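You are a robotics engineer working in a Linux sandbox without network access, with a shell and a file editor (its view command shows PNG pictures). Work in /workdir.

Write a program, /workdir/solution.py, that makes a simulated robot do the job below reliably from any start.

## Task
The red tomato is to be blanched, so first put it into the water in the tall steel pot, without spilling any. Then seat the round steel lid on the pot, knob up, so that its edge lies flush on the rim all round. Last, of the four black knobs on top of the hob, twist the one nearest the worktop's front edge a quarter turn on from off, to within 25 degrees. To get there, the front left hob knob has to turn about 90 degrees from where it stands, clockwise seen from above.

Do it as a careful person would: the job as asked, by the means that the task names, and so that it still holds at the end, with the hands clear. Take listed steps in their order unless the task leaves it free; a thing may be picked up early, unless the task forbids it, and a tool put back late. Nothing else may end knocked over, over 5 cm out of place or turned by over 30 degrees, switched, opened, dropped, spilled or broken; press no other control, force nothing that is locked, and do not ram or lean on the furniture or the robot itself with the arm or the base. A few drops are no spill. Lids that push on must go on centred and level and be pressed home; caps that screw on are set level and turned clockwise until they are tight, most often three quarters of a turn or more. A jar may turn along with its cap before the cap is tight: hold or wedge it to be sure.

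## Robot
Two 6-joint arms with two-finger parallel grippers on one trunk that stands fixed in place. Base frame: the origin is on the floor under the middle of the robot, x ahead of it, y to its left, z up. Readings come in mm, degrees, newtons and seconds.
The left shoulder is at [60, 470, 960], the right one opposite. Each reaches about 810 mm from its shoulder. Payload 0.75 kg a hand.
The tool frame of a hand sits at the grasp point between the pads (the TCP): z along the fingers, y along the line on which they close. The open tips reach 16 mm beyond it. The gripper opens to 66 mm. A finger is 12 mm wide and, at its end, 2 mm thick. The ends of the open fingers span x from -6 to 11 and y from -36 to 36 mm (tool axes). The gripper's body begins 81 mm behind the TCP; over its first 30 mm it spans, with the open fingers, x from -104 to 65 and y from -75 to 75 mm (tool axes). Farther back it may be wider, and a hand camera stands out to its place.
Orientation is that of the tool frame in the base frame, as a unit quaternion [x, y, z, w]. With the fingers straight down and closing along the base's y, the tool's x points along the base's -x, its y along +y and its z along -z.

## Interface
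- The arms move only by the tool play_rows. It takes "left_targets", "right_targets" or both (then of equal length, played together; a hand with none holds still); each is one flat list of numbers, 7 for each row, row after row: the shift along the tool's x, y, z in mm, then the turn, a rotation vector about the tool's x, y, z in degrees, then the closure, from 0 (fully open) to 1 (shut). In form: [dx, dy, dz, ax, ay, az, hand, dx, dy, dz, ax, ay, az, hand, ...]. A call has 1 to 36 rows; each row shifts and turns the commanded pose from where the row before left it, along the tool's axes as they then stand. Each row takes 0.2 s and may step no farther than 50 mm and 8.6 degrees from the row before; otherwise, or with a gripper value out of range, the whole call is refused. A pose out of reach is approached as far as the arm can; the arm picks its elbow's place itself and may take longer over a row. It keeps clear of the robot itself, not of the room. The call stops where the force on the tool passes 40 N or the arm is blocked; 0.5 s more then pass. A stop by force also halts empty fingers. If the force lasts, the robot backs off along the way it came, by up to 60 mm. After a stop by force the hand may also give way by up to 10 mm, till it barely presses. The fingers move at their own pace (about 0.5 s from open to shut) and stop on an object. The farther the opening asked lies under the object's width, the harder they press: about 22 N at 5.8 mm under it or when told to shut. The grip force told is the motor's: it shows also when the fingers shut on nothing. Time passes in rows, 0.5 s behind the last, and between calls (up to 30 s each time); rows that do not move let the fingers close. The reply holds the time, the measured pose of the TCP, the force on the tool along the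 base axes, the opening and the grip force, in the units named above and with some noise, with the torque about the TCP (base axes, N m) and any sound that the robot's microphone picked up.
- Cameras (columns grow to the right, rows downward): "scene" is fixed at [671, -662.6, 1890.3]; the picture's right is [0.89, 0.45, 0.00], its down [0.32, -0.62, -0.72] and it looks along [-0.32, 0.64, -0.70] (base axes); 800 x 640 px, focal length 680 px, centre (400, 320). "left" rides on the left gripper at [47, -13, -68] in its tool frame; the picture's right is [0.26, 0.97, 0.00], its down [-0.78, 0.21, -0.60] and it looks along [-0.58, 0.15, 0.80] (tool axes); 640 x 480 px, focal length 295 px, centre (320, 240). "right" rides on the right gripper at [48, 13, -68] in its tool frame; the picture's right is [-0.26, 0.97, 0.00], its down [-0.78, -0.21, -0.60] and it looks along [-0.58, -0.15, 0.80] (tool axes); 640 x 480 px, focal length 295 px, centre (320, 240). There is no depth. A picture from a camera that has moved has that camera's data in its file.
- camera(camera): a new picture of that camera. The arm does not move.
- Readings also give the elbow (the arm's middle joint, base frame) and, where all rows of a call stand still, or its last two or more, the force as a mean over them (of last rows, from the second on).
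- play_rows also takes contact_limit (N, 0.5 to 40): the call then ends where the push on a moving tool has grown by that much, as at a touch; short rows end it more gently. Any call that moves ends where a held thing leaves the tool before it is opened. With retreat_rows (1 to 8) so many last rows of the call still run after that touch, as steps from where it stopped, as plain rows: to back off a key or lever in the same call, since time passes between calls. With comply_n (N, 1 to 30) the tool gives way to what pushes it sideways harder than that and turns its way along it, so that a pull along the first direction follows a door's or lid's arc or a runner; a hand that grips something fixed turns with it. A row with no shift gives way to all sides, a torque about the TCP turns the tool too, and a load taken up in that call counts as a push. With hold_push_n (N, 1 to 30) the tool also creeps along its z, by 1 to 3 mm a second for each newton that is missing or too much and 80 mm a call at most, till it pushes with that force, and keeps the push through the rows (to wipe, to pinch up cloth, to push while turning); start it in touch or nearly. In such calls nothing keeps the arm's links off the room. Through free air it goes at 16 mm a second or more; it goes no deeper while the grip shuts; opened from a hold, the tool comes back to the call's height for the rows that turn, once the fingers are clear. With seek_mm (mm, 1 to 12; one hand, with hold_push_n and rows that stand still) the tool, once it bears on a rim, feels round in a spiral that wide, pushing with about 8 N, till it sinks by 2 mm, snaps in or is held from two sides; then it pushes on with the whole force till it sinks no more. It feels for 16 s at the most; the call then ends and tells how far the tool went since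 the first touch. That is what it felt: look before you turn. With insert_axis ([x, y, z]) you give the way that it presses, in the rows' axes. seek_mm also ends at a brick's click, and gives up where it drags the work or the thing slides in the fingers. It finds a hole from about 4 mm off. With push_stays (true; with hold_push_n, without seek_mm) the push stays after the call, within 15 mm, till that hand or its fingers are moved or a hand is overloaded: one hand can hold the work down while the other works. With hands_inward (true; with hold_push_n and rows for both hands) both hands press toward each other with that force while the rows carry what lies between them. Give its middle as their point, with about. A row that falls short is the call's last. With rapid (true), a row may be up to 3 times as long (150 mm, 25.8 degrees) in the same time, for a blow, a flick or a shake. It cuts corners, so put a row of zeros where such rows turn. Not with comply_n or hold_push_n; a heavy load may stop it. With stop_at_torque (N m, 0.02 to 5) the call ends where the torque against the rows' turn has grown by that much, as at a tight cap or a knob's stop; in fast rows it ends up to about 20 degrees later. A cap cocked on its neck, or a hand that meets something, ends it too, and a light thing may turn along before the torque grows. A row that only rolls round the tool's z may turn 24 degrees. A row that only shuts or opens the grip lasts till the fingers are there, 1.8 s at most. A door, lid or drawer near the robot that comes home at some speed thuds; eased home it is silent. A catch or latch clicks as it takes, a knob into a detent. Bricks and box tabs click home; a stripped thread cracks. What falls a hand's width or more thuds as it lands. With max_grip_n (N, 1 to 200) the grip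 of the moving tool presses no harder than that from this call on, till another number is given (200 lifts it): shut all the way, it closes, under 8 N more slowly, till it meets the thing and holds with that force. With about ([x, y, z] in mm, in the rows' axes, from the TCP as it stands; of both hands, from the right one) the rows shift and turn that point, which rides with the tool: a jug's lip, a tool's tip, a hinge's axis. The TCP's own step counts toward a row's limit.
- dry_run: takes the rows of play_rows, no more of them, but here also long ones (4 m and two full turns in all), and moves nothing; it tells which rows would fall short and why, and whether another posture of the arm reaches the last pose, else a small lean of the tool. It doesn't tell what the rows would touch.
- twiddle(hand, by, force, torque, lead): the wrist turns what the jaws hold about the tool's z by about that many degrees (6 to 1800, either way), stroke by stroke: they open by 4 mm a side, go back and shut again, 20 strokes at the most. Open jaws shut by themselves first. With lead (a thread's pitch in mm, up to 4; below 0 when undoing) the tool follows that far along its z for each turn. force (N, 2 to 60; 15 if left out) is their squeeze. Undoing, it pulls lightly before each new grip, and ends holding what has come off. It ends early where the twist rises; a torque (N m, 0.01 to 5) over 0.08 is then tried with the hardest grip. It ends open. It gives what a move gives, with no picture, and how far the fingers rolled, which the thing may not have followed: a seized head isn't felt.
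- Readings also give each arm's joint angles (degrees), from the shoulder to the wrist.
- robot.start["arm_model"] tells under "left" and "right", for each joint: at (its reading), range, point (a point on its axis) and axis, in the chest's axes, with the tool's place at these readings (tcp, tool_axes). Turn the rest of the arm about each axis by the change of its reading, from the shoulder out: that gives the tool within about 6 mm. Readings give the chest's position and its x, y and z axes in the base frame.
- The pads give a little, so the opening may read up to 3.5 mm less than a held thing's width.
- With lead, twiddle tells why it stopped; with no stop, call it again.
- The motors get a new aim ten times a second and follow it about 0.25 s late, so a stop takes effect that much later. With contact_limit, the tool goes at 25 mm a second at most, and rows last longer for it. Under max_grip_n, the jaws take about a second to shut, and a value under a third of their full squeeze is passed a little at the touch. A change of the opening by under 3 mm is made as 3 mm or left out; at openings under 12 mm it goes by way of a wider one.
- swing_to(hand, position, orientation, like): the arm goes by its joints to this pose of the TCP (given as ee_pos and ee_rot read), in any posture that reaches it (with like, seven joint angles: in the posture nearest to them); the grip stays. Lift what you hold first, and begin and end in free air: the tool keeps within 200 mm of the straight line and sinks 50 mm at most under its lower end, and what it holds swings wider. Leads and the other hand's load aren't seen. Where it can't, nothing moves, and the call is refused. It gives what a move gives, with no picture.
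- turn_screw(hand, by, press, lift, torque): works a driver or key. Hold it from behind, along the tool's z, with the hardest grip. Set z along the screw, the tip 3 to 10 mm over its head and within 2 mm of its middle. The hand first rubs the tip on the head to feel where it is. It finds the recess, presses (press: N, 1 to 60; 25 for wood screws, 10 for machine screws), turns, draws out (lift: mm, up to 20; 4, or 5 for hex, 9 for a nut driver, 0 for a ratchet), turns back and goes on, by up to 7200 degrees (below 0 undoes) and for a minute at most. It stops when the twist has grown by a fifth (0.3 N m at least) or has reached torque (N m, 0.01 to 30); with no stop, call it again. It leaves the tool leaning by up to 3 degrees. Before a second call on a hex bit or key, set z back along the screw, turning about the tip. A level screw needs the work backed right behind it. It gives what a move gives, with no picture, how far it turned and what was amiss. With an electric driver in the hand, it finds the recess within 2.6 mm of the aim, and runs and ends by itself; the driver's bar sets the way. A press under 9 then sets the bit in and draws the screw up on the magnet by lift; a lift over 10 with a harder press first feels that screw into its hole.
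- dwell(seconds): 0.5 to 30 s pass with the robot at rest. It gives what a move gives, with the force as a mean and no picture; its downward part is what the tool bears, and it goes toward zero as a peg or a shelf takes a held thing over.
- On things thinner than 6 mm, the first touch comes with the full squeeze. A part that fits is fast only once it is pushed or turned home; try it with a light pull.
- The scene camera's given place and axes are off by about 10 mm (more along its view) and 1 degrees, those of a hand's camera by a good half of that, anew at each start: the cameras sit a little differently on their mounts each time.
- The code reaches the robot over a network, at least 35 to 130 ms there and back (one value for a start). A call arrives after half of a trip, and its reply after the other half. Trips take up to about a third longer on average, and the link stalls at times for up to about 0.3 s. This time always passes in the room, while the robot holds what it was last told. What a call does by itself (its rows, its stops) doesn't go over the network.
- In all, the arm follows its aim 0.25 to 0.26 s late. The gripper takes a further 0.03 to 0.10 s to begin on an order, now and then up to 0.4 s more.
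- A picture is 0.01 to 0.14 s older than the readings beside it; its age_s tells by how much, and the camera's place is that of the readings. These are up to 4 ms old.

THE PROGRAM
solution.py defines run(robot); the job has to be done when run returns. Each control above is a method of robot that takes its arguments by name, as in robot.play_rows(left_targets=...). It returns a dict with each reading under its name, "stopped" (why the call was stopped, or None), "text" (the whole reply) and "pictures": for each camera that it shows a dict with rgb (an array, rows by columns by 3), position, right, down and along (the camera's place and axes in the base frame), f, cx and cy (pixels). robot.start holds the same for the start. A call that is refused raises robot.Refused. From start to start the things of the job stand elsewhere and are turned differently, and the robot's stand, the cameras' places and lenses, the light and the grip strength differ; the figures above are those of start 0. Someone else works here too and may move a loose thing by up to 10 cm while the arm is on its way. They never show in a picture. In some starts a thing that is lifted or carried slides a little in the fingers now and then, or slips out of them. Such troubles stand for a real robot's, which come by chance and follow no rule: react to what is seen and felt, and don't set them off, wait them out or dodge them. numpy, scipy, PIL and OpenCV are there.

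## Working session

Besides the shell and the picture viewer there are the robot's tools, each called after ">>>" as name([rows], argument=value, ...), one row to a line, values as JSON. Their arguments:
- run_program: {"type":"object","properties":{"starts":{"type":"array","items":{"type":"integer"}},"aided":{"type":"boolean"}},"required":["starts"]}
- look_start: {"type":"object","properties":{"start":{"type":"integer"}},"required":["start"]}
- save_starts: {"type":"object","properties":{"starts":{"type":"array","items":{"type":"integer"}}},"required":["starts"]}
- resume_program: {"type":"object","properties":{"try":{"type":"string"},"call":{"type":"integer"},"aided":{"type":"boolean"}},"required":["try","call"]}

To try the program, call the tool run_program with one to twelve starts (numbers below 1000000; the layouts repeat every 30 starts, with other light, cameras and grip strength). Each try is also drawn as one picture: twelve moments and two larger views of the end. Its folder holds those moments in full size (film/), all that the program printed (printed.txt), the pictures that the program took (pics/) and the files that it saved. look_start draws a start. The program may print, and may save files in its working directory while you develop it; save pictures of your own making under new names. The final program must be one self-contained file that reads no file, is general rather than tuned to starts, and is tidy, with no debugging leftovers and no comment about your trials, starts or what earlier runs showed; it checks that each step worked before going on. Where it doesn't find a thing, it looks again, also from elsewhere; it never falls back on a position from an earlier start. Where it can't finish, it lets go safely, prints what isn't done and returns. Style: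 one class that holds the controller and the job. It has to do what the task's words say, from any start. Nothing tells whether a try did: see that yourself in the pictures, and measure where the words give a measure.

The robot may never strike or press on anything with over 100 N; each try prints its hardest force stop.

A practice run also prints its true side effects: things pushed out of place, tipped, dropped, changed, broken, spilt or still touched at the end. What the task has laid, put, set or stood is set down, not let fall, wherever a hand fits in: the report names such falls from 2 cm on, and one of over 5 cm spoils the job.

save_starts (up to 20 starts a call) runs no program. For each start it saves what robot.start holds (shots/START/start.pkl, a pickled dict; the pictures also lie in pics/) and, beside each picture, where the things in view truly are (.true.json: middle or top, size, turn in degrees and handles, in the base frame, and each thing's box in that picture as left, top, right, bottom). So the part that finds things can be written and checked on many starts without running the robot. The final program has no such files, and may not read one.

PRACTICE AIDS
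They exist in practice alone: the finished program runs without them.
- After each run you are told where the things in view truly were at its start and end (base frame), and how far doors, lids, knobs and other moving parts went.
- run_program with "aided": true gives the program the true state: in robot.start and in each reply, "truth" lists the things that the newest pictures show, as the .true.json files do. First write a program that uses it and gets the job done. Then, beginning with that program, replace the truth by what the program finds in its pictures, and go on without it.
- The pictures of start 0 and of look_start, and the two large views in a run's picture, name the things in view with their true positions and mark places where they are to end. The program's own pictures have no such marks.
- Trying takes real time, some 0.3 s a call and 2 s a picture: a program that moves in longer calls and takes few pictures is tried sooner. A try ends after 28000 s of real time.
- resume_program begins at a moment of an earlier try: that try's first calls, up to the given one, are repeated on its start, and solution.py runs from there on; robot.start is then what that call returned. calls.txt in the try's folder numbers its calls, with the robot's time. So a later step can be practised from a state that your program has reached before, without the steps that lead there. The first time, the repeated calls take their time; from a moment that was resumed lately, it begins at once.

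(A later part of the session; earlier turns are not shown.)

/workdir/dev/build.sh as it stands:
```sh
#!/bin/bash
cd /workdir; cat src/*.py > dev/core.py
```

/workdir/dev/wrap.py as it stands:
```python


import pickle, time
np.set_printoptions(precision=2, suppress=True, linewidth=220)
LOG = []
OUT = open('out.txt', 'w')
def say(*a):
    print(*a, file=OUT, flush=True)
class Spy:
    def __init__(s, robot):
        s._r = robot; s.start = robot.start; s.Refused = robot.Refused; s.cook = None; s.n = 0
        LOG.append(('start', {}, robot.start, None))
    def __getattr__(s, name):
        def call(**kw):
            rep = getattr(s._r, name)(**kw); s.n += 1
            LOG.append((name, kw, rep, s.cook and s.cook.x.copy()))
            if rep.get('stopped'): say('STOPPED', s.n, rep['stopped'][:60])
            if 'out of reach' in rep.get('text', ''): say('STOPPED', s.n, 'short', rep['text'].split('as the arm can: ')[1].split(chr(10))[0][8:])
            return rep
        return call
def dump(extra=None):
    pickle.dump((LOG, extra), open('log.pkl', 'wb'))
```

>>> run_program(starts=[36,42,47,21], aided=true)

```text
start 36: the program ran to its end; ended at 180 s after 102 calls; force stops 0; side effects: none; picture: runs/018_start36/film.png
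truly, at the start (base frame, mm): tomato middle [294.0, -39.0, 955.0], turned -91.0 degrees; stock pot middle [422.0, 208.0, 1032.0], turned -176.0 degrees; stock pot lid middle [422.0, 513.0, 960.0], turned -174.0 degrees; front left hob knob middle [375.0, -218.0, 945.0], turned to 0.0 degrees (shut 0.0, open 165.0); dial middle [500.0, -400.0, 978.0], turned to 0.0 degrees (shut 0.0, open 355.0); kitchen timer middle [500.0, -400.0, 947.0], turned -90.0 degrees; lower microwave power dial middle [530.0, 730.0, 1110.0], turned to 180.0 degrees (shut 0.0, open 180.0); back left hob knob middle [437.0, -218.0, 945.0], turned to 0.0 degrees (shut 0.0, open 165.0); lower microwave timer dial middle [530.0, 730.0, 1028.0], turned to 0.0 degrees (shut 0.0, open 300.0); upper microwave timer dial middle [515.0, 759.0, 1280.0], turned to 0.0 degrees (shut 0.0, open 300.0); back right hob knob middle [499.0, -218.0, 945.0], turned to 0.0 degrees (shut 0.0, open 165.0); front right hob knob middle [561.0, -218.0, 945.0], turned to 0.0 degrees (shut 0.0, open 165.0)
truly, at the end (base frame, mm): stock pot middle [422.0, 208.0, 1032.0], turned -175.0 degrees; stock pot lid middle [421.0, 208.0, 1150.0], turned 140.0 degrees; front left hob knob middle [375.0, -218.0, 945.0], turned to 89.6 degrees (shut 0.0, open 165.0); dial middle [500.0, -400.0, 978.0], turned to 0.0 degrees (shut 0.0, open 355.0); kitchen timer middle [500.0, -400.0, 947.0], turned -90.0 degrees; upper microwave timer dial middle [515.0, 759.0, 1280.0], turned to 0.0 degrees (shut 0.0, open 300.0); lower microwave power dial middle [530.0, 730.0, 1110.0], turned to 180.0 degrees (shut 0.0, open 180.0); lower microwave timer dial middle [530.0, 730.0, 1028.0], turned to 0.0 degrees (shut 0.0, open 300.0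); back left hob knob middle [437.0, -218.0, 945.0], turned to 0.0 degrees (shut 0.0, open 165.0); back right hob knob middle [499.0, -218.0, 945.0], turned to 0.0 degrees (shut 0.0, open 165.0)
truly, parts that move: front left hob knob turns from 0 (shut) to 165 (open) degrees: 0 at the start, 0 to 89.6 on the way, 89.6 at the end; dial turns from 0 (shut) to 355 (open) degrees: 0 at the start, 0 to 0 on the way, 0 at the end; lower microwave power dial turns from 0 (shut) to 180 (open) degrees: 180 at the start, 180 to 180 on the way, 180 at the end; back left hob knob turns from 0 (shut) to 165 (open) degrees: 0 at the start, 0 to 0 on the way, 0 at the end; lower microwave timer dial turns from 0 (shut) to 300 (open) degrees: 0 at the start, 0 to 0 on the way, 0 at the end; upper microwave timer dial turns from 0 (shut) to 300 (open) degrees: 0 at the start, 0 to 0 on the way, 0 at the end; back right hob knob turns from 0 (shut) to 165 (open) degrees: 0 at the start, 0 to 0 on the way, 0 at the end; front right hob knob turns from 0 (shut) to 165 (open) degrees: 0 at the start, 0 to 0 on the way, 0 at the end

start 42: the program ran to its end; ended at 202 s after 112 calls; force stops 0; side effects: none; picture: runs/018_start42/film.png
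truly, at the start (base frame, mm): tomato middle [394.0, -39.0, 955.0], turned -91.0 degrees; stock pot middle [546.0, 183.0, 1032.0], turned 6.0 degrees; stock pot lid middle [518.0, 523.0, 960.0], turned -178.0 degrees; front left hob knob middle [475.0, -218.0, 945.0], turned to 0.0 degrees (shut 0.0, open 165.0); dial middle [600.0, -400.0, 978.0], turned to 0.0 degrees (shut 0.0, open 355.0); kitchen timer middle [600.0, -400.0, 947.0], turned -90.0 degrees; back left hob knob middle [537.0, -218.0, 945.0], turned to 0.0 degrees (shut 0.0, open 165.0); lower microwave power dial middle [630.0, 730.0, 1110.0], turned to 180.0 degrees (shut 0.0, open 180.0); oven function dial middle [360.0, 197.0, 836.0], turned to 0.0 degrees (shut 0.0, open 180.0); lower microwave timer dial middle [630.0, 730.0, 1028.0], turned to 0.0 degrees (shut 0.0, open 300.0); back right hob knob middle [599.0, -218.0, 945.0], turned to 0.0 degrees (shut 0.0, open 165.0)
truly, at the end (base frame, mm): stock pot middle [546.0, 183.0, 1032.0], turned 6.0 degrees; stock pot lid middle [545.0, 183.0, 1150.0], turned 152.0 degrees; front left hob knob middle [475.0, -218.0, 945.0], turned to 89.6 degrees (shut 0.0, open 165.0); dial middle [600.0, -400.0, 978.0], turned to 0.0 degrees (shut 0.0, open 355.0); kitchen timer middle [600.0, -400.0, 947.0], turned -90.0 degrees; lower microwave power dial middle [630.0, 730.0, 1110.0], turned to 180.0 degrees (shut 0.0, open 180.0); back left hob knob middle [537.0, -218.0, 945.0], turned to 0.0 degrees (shut 0.0, open 165.0)
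truly, parts that move: front left hob knob turns from 0 (shut) to 165 (open) degrees: 0 at the start, 0 to 89.6 on the way, 89.6 at the end; dial turns from 0 (shut) to 355 (open) degrees: 0 at the start, 0 to 0 on the way, 0 at the end; back left hob knob turns from 0 (shut) to 165 (open) degrees: 0 at the start, 0 to 0 on the way, 0 at the end; lower microwave power dial turns from 0 (shut) to 180 (open) degrees: 180 at the start, 180 to 180 on the way, 180 at the end; oven function dial turns from 0 (shut) to 180 (open) degrees: 0 at the start, 0 to 0 on the way, 0 at the end; lower microwave timer dial turns from 0 (shut) to 300 (open) degrees: 0 at the start, 0 to 0 on the way, 0 at the end; back right hob knob turns from 0 (shut) to 165 (open) degrees: 0 at the start, 0 to 0 on the way, 0 at the end; upper microwave power dial turns from 0 (shut) to 180 (open) degrees: 180 at the start, 180 to 180 on the way, 180 at the end

start 47: the program ran to its end; ended at 184 s after 102 calls; force stops 0; side effects: none; picture: runs/018_start47/film.png
truly, at the start (base frame, mm): tomato middle [394.0, -39.0, 955.0], turned -91.0 degrees; stock pot middle [493.0, 161.0, 1032.0], turned -89.0 degrees; stock pot lid middle [483.0, 534.0, 960.0], turned 101.0 degrees; front left hob knob middle [475.0, -218.0, 945.0], turned to 0.0 degrees (shut 0.0, open 165.0); dial middle [600.0, -400.0, 978.0], turned to 0.0 degrees (shut 0.0, open 355.0); kitchen timer middle [600.0, -400.0, 947.0], turned -90.0 degrees; back left hob knob middle [537.0, -218.0, 945.0], turned to 0.0 degrees (shut 0.0, open 165.0); lower microwave power dial middle [630.0, 730.0, 1110.0], turned to 180.0 degrees (shut 0.0, open 180.0); oven function dial middle [360.0, 197.0,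 836.0], turned to 0.0 degrees (shut 0.0, open 180.0); lower microwave timer dial middle [630.0, 730.0, 1028.0], turned to 0.0 degrees (shut 0.0, open 300.0); upper microwave timer dial middle [615.0, 759.0, 1280.0], turned to 0.0 degrees (shut 0.0, open 300.0); back right hob knob middle [599.0, -218.0, 945.0], turned to 0.0 degrees (shut 0.0, open 165.0)
truly, at the end (base frame, mm): stock pot middle [493.0, 161.0, 1032.0], turned -90.0 degrees; stock pot lid middle [492.0, 162.0, 1150.0], turned 58.0 degrees; front left hob knob middle [475.0, -218.0, 945.0], turned to 89.6 degrees (shut 0.0, open 165.0); dial middle [600.0, -400.0, 978.0], turned to 0.0 degrees (shut 0.0, open 355.0); kitchen timer middle [600.0, -400.0, 947.0], turned -90.0 degrees; upper microwave timer dial middle [615.0, 759.0, 1280.0], turned to 0.0 degrees (shut 0.0, open 300.0); lower microwave power dial middle [630.0, 730.0, 1110.0], turned to 180.0 degrees (shut 0.0, open 180.0); upper microwave power dial middle [615.0, 759.0, 1362.0], turned to 180.0 degrees (shut 0.0, open 180.0)
truly, parts that move: front left hob knob turns from 0 (shut) to 165 (open) degrees: 0 at the start, 0 to 89.6 on the way, 89.6 at the end; dial turns from 0 (shut) to 355 (open) degrees: 0 at the start, 0 to 0 on the way, 0 at the end; back left hob knob turns from 0 (shut) to 165 (open) degrees: 0 at the start, 0 to 0 on the way, 0 at the end; lower microwave power dial turns from 0 (shut) to 180 (open) degrees: 180 at the start, 180 to 180 on the way, 180 at the end; oven function dial turns from 0 (shut) to 180 (open) degrees: 0 at the start, 0 to 0 on the way, 0 at the end; lower microwave timer dial turns from 0 (shut) to 300 (open) degrees: 0 at the start, 0 to 0 on the way, 0 at the end; upper microwave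 timer dial turns from 0 (shut) to 300 (open) degrees: 0 at the start, 0 to 0 on the way, 0 at the end; back right hob knob turns from 0 (shut) to 165 (open) degrees: 0 at the start, 0 to 0 on the way, 0 at the end

start 21: the program ran to its end; ended at 186 s after 103 calls; force stops 0; side effects: none; picture: runs/018_start21/film.png
truly, at the start (base frame, mm): tomato middle [294.0, 161.0, 955.0], turned -91.0 degrees; stock pot middle [507.0, 378.0, 1032.0], turned -161.0 degrees; stock pot lid middle [358.0, 733.0, 960.0], turned -163.0 degrees; front left hob knob middle [375.0, -18.0, 945.0], turned to 0.0 degrees (shut 0.0, open 165.0); dial middle [500.0, -200.0, 978.0], turned to 0.0 degrees (shut 0.0, open 355.0); kitchen timer middle [500.0, -200.0, 947.0], turned -90.0 degrees
truly, at the end (base frame, mm): stock pot middle [507.0, 378.0, 1032.0], turned -161.0 degrees; stock pot lid middle [506.0, 379.0, 1151.0], turned 141.0 degrees; front left hob knob middle [375.0, -18.0, 945.0], turned to 90.1 degrees (shut 0.0, open 165.0); dial middle [500.0, -200.0, 978.0], turned to 0.0 degrees (shut 0.0, open 355.0); kitchen timer middle [500.0, -200.0, 947.0], turned -90.0 degrees
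truly, parts that move: front left hob knob turns from 0 (shut) to 165 (open) degrees: 0 at the start, 0 to 90.1 on the way, 90.1 at the end; dial turns from 0 (shut) to 355 (open) degrees: 0 at the start, 0 to 0 on the way, 0 at the end; lower microwave power dial turns from 0 (shut) to 180 (open) degrees: 180 at the start, 180 to 180 on the way, 180 at the end; lower microwave timer dial turns from 0 (shut) to 300 (open) degrees: 0 at the start, 0 to 0 on the way, 0 at the end; upper microwave timer dial turns from 0 (shut) to 300 (open) degrees: 0 at the start, 0 to 0 on the way, 0 at the end; back left hob knob turns from 0 (shut) to 165 (open) degrees: 0 at the start, 0 to 0 on the way, 0 at the end; back right hob knob turns from 0 (shut) to 165 (open) degrees: 0 at the start, 0 to 0 on the way, 0 at the end; front right hob knob turns from 0 (shut) to 165 (open) degrees: 0 at the start, 0 to 0 on the way, 0 at the end
```

```bash
cd /workdir && ls && ls dev src && wc -l src/* && cat dev/mk.sh
```

```text
dev
pics
runs
shots
solution.py
src
start0
dev:
a.png
ba.py
base.py
build.sh
core.py
cq.py
e1.py
e2.py
e3.py
e4.py
e5.py
e6.py
e7.py
ed.py
f2.pkl
f2.py
f3.py
f4.py
fing.py
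fr.py
job.py
kin.py
layouts.pkl
m0.png
m1.png
m2.png
m3.png
m4.png
mk.sh
mock.py
mont.py
off.py
ortho.py
p1.py
p2.py
p3.py
plot.py
posed.pkl
rp.py
sag.py
sfm.py
sheet.py
show.py
sm.py
t1.py
t2.py
t3.py
t4.py
t5.py
t6.py
t7.py
t8.py
t9.py
tab.py
tom.py
wrap.py
z.py

src:
00_head.py
10_init.py
20_kin.py
25_move.py
27_plan.py
30_filter.py
40_vision.py
45_find.py
50_job.py
  125 src/00_head.py
   31 src/10_init.py
   82 src/20_kin.py
  117 src/25_move.py
  217 src/27_plan.py
  109 src/30_filter.py
  211 src/40_vision.py
  116 src/45_find.py
  316 src/50_job.py
 1324 total
#!/bin/bash
cd /workdir; ./dev/build.sh; cat dev/core.py dev/wrap.py dev/job.py > solution.py; python3 -m py_compile solution.py; rm -rf __pycache__
```

```bash
cd /workdir && cat src/00_head.py src/10_init.py src/20_kin.py src/25_move.py
```

```text
"""Blanch the tomato: put it into the pot, seat the lid, turn the front hob knob on.

Lengths are in mm and angles in degrees; a pose is a 4x4 matrix in the base frame.
One Kalman filter holds the places of hob, pot and lid together with the errors of the
robot's joint readings and camera mounts. It is fed by fitting known outlines
(fingertips, hob rings, pot rim, lid edge) to the pictures. Moves are planned in true
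joint angles against a model of the pot, and are played with the joints' friction
made up for.
"""
from types import SimpleNamespace

import cv2
import numpy as np
from numpy.linalg import inv, norm
from scipy.ndimage import map_coordinates
from scipy.spatial.transform import Rotation

HANDS = ("left", "right")
OTHER = dict(zip(HANDS, HANDS[::-1]))
CARRIER, WATCHER = HANDS  # the pot stands on the left arm's side
JOINTS = [0, 1, 3, 4, 5, 6]  # the six readings that belong to real joints
UP = np.array([0.0, 0.0, 1.0])

# Sizes of the things. Each thing's frame lies on its upright axis: the hob's on the
# glass under its front knob, the pot's in its rim, the lid's in its edge.
HOB_Z = 936.0
HOB_RINGS = [(65.4, 170.0, 74.3), (310.0, 170.0, 94.3), (75.0, 420.0, 94.3), (319.7, 420.0, 74.3)]
HOB_DOTS = np.array([(-3.3, 43.8, 0), (66.6, 44.0, 0)])  # printed beside the first two knobs
POINTER = np.linspace((7, 0, 21), (14, 0, 21), 8)  # the white bar on the knob, when it is off
RIM_Z, RIM_RADIUS = 1127.0, 122.0
LID_Z, LID_RADIUS = 941.0, 122.4
SEATED_Z = RIM_Z + 4.0  # of the lid's edge on the rim
LID_KNOB = np.array([0.0, 0.0, 43.0])
LID_SLOPE = 25.0  # of its dome, at the edge
STEEPEST_ON_LID = 62.0  # the hand's tilt at which its camera still clears the dome
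TOMATO_WIDTH, LID_KNOB_WIDTH, KNOB_WIDTH = 57.0, 37.0, 30.0  # as the jaws read them
TOMATO_Z, TOMATO_RADIUS = 956.0, 31.0
RELEASE_Z = 972.0  # the tomato's middle just above the pot's floor
KNOB_GRIP_HEIGHT = 22.0  # of the tool point over the hob
LOW_THINGS_Z = 990.0  # all that stands about, but for the pot, is lower than this
# Faces of the back wall and of the microwave in the hob's frame, as (x, y, offset) of their outward normals.
BACK_WALL = (-1.0, 0.0, -470.0)
MICROWAVE = np.array([(-0.735, -0.678, -760.0), (0.6, -0.8, -635.0)])

# Straight edges of a fingertip as its hand's camera sees them; y counts from the pad.
FINGER_EDGES = np.array([[(14.1, 15.1, -14.0), (7.8, 2.1, 16.0)],
                         [(6.8, 0.2, 16.0), (-0.7, 0.1, 16.0)],
                         [(-1.7, 0.0, 16.0), (-15.8, 4.0, -24.0)]])
# Balls (x, y, z, radius) that cover forearm, wrist and hand, by link; each has a twin at -y.
BALLS = {2: [(0, 12, z, 28) for z in (0, 40, 80, 120, 160, 190)],
         3: [(0, 15, z, 25) for z in (-80, -55, -30, 0)],
         4: [(0, 15, 25, 26), (0, 15, 50, 26), (-38, 4, 52, 26)],
         5: [(2, 35, 10, 8), (1, 41, -10, 15), (0, 46, -35, 24), (0, 50, -62, 25), (14, 64, -90, 15),
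             (-14, 64, -90, 15), (18, 30, -92, 20), (-18, 30, -92, 20), (54, 6, -92, 17), (47, 13, -72, 14),
             (-60, 4, -92, 19), (-95, 12, -113, 23), (-72, 12, -122, 22), (0, 6, -118, 33)]}
BALLS = {link: np.vstack([balls, np.multiply(balls, (1, -1, 1, 1))]) for link, balls in BALLS.items()}
# The joints' working range: short of their stops, and of a straight elbow.
LOWEST, HIGHEST = np.array([-120, -85, 28, -120, -60, -160]), np.array([120, 64, 160, 120, 120, 160])
EASY_ELBOW = 54.0  # with a straighter elbow, the joints' friction can read as a push that stops the arm

# Friction and sag hold each joint off its command, the shoulder the more the farther the wrist is out.
LAG = np.array([(-0.08, 0.35, -0.6, -0.12, -0.35, -0.12), (0.08, 0.7, -0.25, 0.12, 0.0, 0.12)])  # falling, rising
SHOULDER_LAG_PER_MM = np.array([-0.0062, -0.0023])
LID_SAG = 0.05  # degrees that a joint gives under the lid, for each mm that a degree of it lifts the tool
DEAD_STEP = np.array([0.03, 0.08, 0.08, 0.1, 0.1, 0.2])  # smaller changes aren't worth a move
READING_STIFFNESS = 6.0  # weight of the joint readings against the reading of the tool's pose

# Where each part lies in the filter's state.
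PARTS = ["left joints", "left mount", "left slack", "right joints", "right mount", "right slack",
         "scene mount", "hob", "pot", "lid", "tomato"]
STATE = {name: slice(6 * i, 6 * i + 6) for i, name in enumerate(PARTS)}
SLACK = np.array([0.7, 0.7, 0.7, 0.17, 0.17, 0.17])  # what the arm model doesn't explain


def rigid(shift=(0, 0, 0), turn=(0, 0, 0)):
    pose = np.eye(4)
    pose[:3, :3] = cv2.Rodrigues(np.radians(np.array(turn, float)))[0]
    pose[:3, 3] = shift
    return pose


def twist(six):
    return rigid(six[:3], six[3:])


def hinge(axis, angle):
    """Turns about the x, y or z axis (0, 1, 2), one for each angle."""
    i, j, angle = (axis + 1) % 3, (axis + 2) % 3, np.radians(angle)
    pose = np.zeros(np.shape(angle) + (4, 4))
    pose[..., axis, axis] = pose[..., 3, 3] = 1
    pose[..., i, i] = pose[..., j, j] = np.cos(angle)
    pose[..., j, i], pose[..., i, j] = np.sin(angle), -np.sin(angle)
    return pose


def apply(pose, points):
    """Rows of points, moved by a pose or by each of many."""
    return np.asarray(points, float) @ pose[..., :3, :3].swapaxes(-1, -2) + pose[..., None, :3, 3]


def step_between(start, end):
    """The shift and the rotation vector from one pose to another, in the first one's axes."""
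    step = inv(start) @ end
    return np.concatenate([step[..., :3, 3], Rotation.from_matrix(step[..., :3, :3]).as_rotvec(degrees=True)], -1)


def bearing(v):
    return np.degrees(np.arctan2(v[..., 1], v[..., 0]))


def unit(v):
    return v / norm(v, axis=-1, keepdims=True)


def circle(radius, count, centre=(0, 0, 0)):
    """Points on a level circle and the directions along it."""
    a = np.linspace(0, 2 * np.pi, count, endpoint=False)
    out = np.stack([np.cos(a), np.sin(a), 0 * a], 1)
    return centre + radius * out, np.cross(UP, out)


class GiveUp(Exception):
    """The job can't be carried on."""


class Cook:
    """The controller and the job."""

    def __init__(self, robot):
        self.robot = robot
        self.read = dict(robot.start)
        self.rng = np.random.default_rng(0)
        self.arm = {hand: self.arm_geometry(hand) for hand in HANDS}
        self.mount = {hand: inv(self.read_pose(hand)) @ self.given_pose(robot.start["pictures"][hand])
                      for hand in HANDS}
        self.joints = {hand: self.read_joints(hand) for hand in HANDS}
        self.command = dict(self.joints)
        self.closure = dict.fromkeys(HANDS, 0.0)
        self.weight = dict.fromkeys(HANDS, 0.0)  # what each hand bears, in lids
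        self.extra_lag = {hand: np.zeros((2, 6)) for hand in HANDS}
        self.x = np.zeros(6 * len(PARTS))
        self.P = np.zeros((len(self.x), len(self.x)))
        for hand in HANDS:
            self.reset(hand + " joints", 0, [1.3, 1.0, 1.2, 3.5, 2.0, 2.2])
            self.reset(hand + " mount", 0, [3.5, 3.5, 7.0, 0.45, 0.45, 0.45])
            self.reset(hand + " slack", 0, SLACK)
        self.reset("scene mount", 0, [8.0, 8.0, 18.0, 0.8, 0.8, 0.8])
        self.slack_at = dict(self.joints)
        self.known = set()
        self.held = None  # the lid's pose in the tool's frame, while it is in the hand
        self.picked_at = None
        self.lid_astray = False  # once it has fallen or gone missing, it may lie askew
        self.load = {hand: np.zeros((0, 4)) for hand in HANDS}  # balls round what a hand holds
        for thing in ("hob", "pot", "lid", "tomato"):
            self.forget(thing)

    # ------------------------------------------------------------ kinematics

    def arm_geometry(self, hand):
        """Link lengths, and the signs that make the readings of both arms count alike."""
        model = self.read["arm_model"][hand]
        points, axes, at = (np.array(model[key])[JOINTS] for key in ("point", "axis", "at"))
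        upper, fore, palm = points[2] - points[1], points[4] - points[2], model["tcp"] - points[4]
        bend = np.degrees(np.arccos(unit(upper) @ unit(fore))) - at[2]
        return SimpleNamespace(
            shoulder=points[1] + self.read["chest position"], lengths=[0, 0, norm(upper), norm(fore), 0, norm(palm)],
            sense=np.sign([axes[0] @ UP, 1, 1, axes[3] @ fore, 1, axes[5] @ palm]),
            bend=np.array([0, -bend, bend, 0, 0, 0]), limits=np.array(model["range"])[JOINTS])

    def links(self, hand, joints):
        """The frames of the six links, z along each; the last one is the tool's."""
        arm = self.arm[hand]
        frames = [rigid(arm.shoulder)]
        for axis, length, angle in zip((2, 1, 1, 2, 1, 2), arm.lengths, np.moveaxis(joints + arm.bend, -1, 0)):
            step = hinge(axis, angle)
            step[..., 2, 3] = length
            frames.append(frames[-1] @ step)
        return frames[1:]

    def forward(self, hand, joints):
        return self.links(hand, joints)[-1]

    def solve(self, hand, pose):
        """Joint angles for poses, elbow up. Out of reach, the elbow comes out straight."""
        arm = self.arm[hand]
        upper, fore, palm = np.array(arm.lengths)[[2, 3, 5]]
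        wrist = pose[..., :3, 3] - palm * pose[..., :3, 2] - arm.shoulder
        elbow = np.arccos(np.clip((np.sum(wrist ** 2, -1) - upper ** 2 - fore ** 2) / (2 * upper * fore), -1, 1))
        lean = (np.arctan2(norm(wrist[..., :2], axis=-1), wrist[..., 2])
                - np.arctan2(fore * np.sin(elbow), upper + fore * np.cos(elbow)))
        waist, lean, elbow = bearing(wrist), np.degrees(lean), np.degrees(elbow)
        rest = hinge(1, -lean - elbow) @ hinge(2, -waist) @ pose
        roll = np.degrees(np.arctan2(rest[..., 1, 2] * np.sign(rest[..., 0, 2]), np.abs(rest[..., 0, 2]) + 1e-6))
        rest = hinge(2, -roll) @ rest
        pitch = np.degrees(np.arctan2(rest[..., 0, 2], rest[..., 2, 2]))
        spin = np.degrees(np.arctan2(rest[..., 1, 0], rest[..., 1, 1]))
        return np.stack([waist, lean, elbow, roll, pitch, spin], -1) - arm.bend

    def refine(self, hand, joints, pose, stiffness=0.02):
        """Joint angles next to these that give this pose; stiffness holds them to where they are."""
        weight, change = np.array([1, 1, 1, 2, 2, 2]), np.zeros(6)
        for _ in range(2):
            here = self.forward(hand, joints + change)
            slope = 100 * weight * step_between(here, self.forward(hand, joints + change + 0.01 * np.eye(6)))
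            change += np.linalg.solve(slope @ slope.T + stiffness * np.eye(6),
                                      slope @ (weight * step_between(here, pose)) - stiffness * change)
        return joints + change

    def stance(self, hand, position, tilt, swing=0.0, roll=0.0):
        """Tool poses that lean by tilt from straight down, swing degrees off the line from the shoulder."""
        heading = bearing(position - self.arm[hand].shoulder) + swing
        pose = hinge(2, heading) @ hinge(1, 180.0 - tilt) @ hinge(2, roll)
        pose[..., :3, 3] = position
        return pose

    def read_pose(self, hand):
        return rigid(self.read[hand + "_ee_pos"],
                     Rotation.from_quat(self.read[hand + "_ee_rot"]).as_rotvec(degrees=True))

    def read_joints(self, hand):
        joints = np.array(self.read[hand + "_joint angles"])[JOINTS] * self.arm[hand].sense
        return self.refine(hand, joints, self.read_pose(hand), READING_STIFFNESS)

    def note(self, reply):
        self.read.update(reply)
        self.joints = {hand: self.read_joints(hand) for hand in HANDS}

    def true_tool(self, hand, joints, x):
        """The tool's true pose when these joint angles are read."""
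        return self.forward(hand, joints + x[STATE[hand + " joints"]]) @ twist(x[STATE[hand + " slack"]])

    def tool(self, hand):
        return self.true_tool(hand, self.joints[hand], self.x)

    def posture(self, hand):
        """The arm's true joint angles."""
        return self.refine(hand, self.joints[hand] + self.x[STATE[hand + " joints"]], self.tool(hand))

    # ---------------------------------------------------------------- moving

    def sag(self, hand, joints):
        """The change of the joints' commands that bears the weight of the lid."""
        return LID_SAG * 100 * (self.forward(hand, joints + 0.01 * np.eye(6)) - self.forward(hand, joints))[:, 2, 3]

    def bear(self, hand, weight):
        """Take up a weight, given in lids, without moving; below zero, press down."""
        change, self.weight[hand] = weight - self.weight[hand], weight
        if change:
            self.play(hand, [self.command[hand] + change * self.sag(hand, self.joints[hand])] * 2)

    def lag(self, hand, joints, rising):
        """How far each joint's command has to lie from its reading while the angle rises, or falls."""
        reach = norm((self.links(hand, joints)[3][:3, 3] - self.arm[hand].shoulder)[:2])
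        lag = LAG + self.extra_lag[hand] + np.outer((1.5, 0.5), self.weight[hand] * self.sag(hand, joints))
        lag[:, 1] += SHOULDER_LAG_PER_MM * reach
        return np.where(rising, lag[1], lag[0])

    def play(self, hand, commands, **options):
        """Play rows that take the commanded joint angles through these; False if the call ended early."""
        rows, start = [], self.command[hand]
        for end in commands:
            step = step_between(self.forward(hand, start), self.forward(hand, end))
            count = 1 + int(max(norm(step[:3]) / 45, norm(step[3:]) / 8))
            stations = np.linspace(start, end, count + 1)
            poses = self.forward(hand, stations)
            rows += [(joints, [*step, self.closure[hand]])
                     for joints, step in zip(stations[1:], step_between(poses[:-1], poses[1:]))]
            start = end
        for first in range(0, len(rows), 36):
            batch = rows[first:first + 36]
            flat = [float(value) for _, row in batch for value in row]
            self.note(self.robot.play_rows(**{hand + "_targets": flat}, **options))
            self.command[hand] = self.joints[hand] if self.read["stopped"] else batch[-1][0]
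            if self.read["stopped"] or "out of reach" in self.read["text"]:
                return False
        return True

    def drive(self, hand, path, free=True):
        """Follow true joint angles, a row for each, with every command led by its joint's lag.

        In free air the lags are learnt from where the arm ends up.
        """
        anchor, read = self.posture(hand), self.joints[hand]
        error, lag = anchor - read, self.command[hand] - read
        rising, driven, aims, lags = np.zeros(6, bool), np.zeros(6, bool), [], []
        for joints in path:
            moves = np.abs(joints - anchor) > DEAD_STEP
            rising, driven = np.where(moves, joints > anchor, rising), driven | moves
            anchor = np.where(moves, joints, anchor)
            lag = np.where(driven, self.lag(hand, joints, rising), lag)
            aims.append(anchor - error)
            lags.append(lag)
        done = self.play(hand, np.add(aims + aims[-1:], lags + lags[-1:]))
        short = np.array(aims) - self.joints[hand]
        done = done and norm(short[-1, :3]) < 6
        if not done and not self.read["stopped"]:
            self.command[hand] = self.joints[hand] + lags[norm(short[:, :3], axis=1).argmin()]
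        if done and free:
            extra = self.extra_lag[hand]
            extra[rising.astype(int), range(6)] += 0.5 * np.clip(np.where(driven, short[-1], 0), -0.8, 0.8)
            np.clip(extra, -1.5, 1.5, out=extra)
        return done

    def paced(self, hand, path, pace):
        """The path cut into rows of about pace mm, easing in and out."""
        steps = step_between(self.forward(hand, path[:-1]), self.forward(hand, path[1:]))
        way = np.cumsum(np.r_[0, np.maximum(norm(steps[:, :3], axis=1), 4.5 * norm(steps[:, 3:], axis=1)) + 1e-6])
        count = int(way[-1] / pace) + 3
        speed = np.minimum(np.minimum(np.arange(1, count + 1), np.arange(count, 0, -1)), 3)
        marks = way[-1] * np.cumsum(speed) / speed.sum()
        return np.stack([np.interp(marks, way, angles) for angles in path.T], 1)

    def glide(self, hand, goal, pace):
        """Move all joints evenly to a posture."""
        return self.drive(hand, self.paced(hand, np.linspace(self.posture(hand), goal, 12), pace))

    def line(self, hand, goal, pace=12.0, free=True):
        """Move the tool straight to a pose, or as far that way as it gets with a bent elbow."""
        for _ in range(3):
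            path, start = [self.posture(hand)], self.tool(hand)
            step = step_between(start, goal)
            for share in np.linspace(0, 1, 13)[1:]:
                joints = self.refine(hand, path[-1], start @ twist(share * step))
                if len(path) > 1 and joints[2] < min(LOWEST[2] - 3, path[-1][2]):
                    break
                path.append(joints)
            if self.drive(hand, self.paced(hand, np.array(path), pace), free):
                return True
            if self.read["stopped"]:
                break
        return False

    def settle(self, hand, goal, within, axes):
        """Edge up to a pose nearby until the readings agree with it along each of these axes."""
        for _ in range(7):
            if np.all(np.abs((self.tool(hand) - goal)[:3, 3] @ axes) < within):
                break
            self.drive(hand, [self.refine(hand, self.posture(hand), goal)])
            if self.read["stopped"]:
                return False
        return True

    def swing(self, hand, pose):
        """Go to a pose in free air by the robot's own means, which also fixes what the command is."""
        joints = self.solve(hand, pose)
        self.note(self.robot.swing_to(
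            hand=hand, position=pose[:3, 3].tolist(), orientation=Rotation.from_matrix(pose[:3, :3]).as_quat().tolist(),
            like=np.insert(joints * self.arm[hand].sense, 2, 0).tolist()))
        self.command[hand] = self.joints[hand] if self.read["stopped"] else joints

    def grip(self, hand, closure, **options):
        self.closure[hand] = closure
        self.play(hand, [self.command[hand]] * 3, **options)
        return self.read[hand + "_opening"]
```

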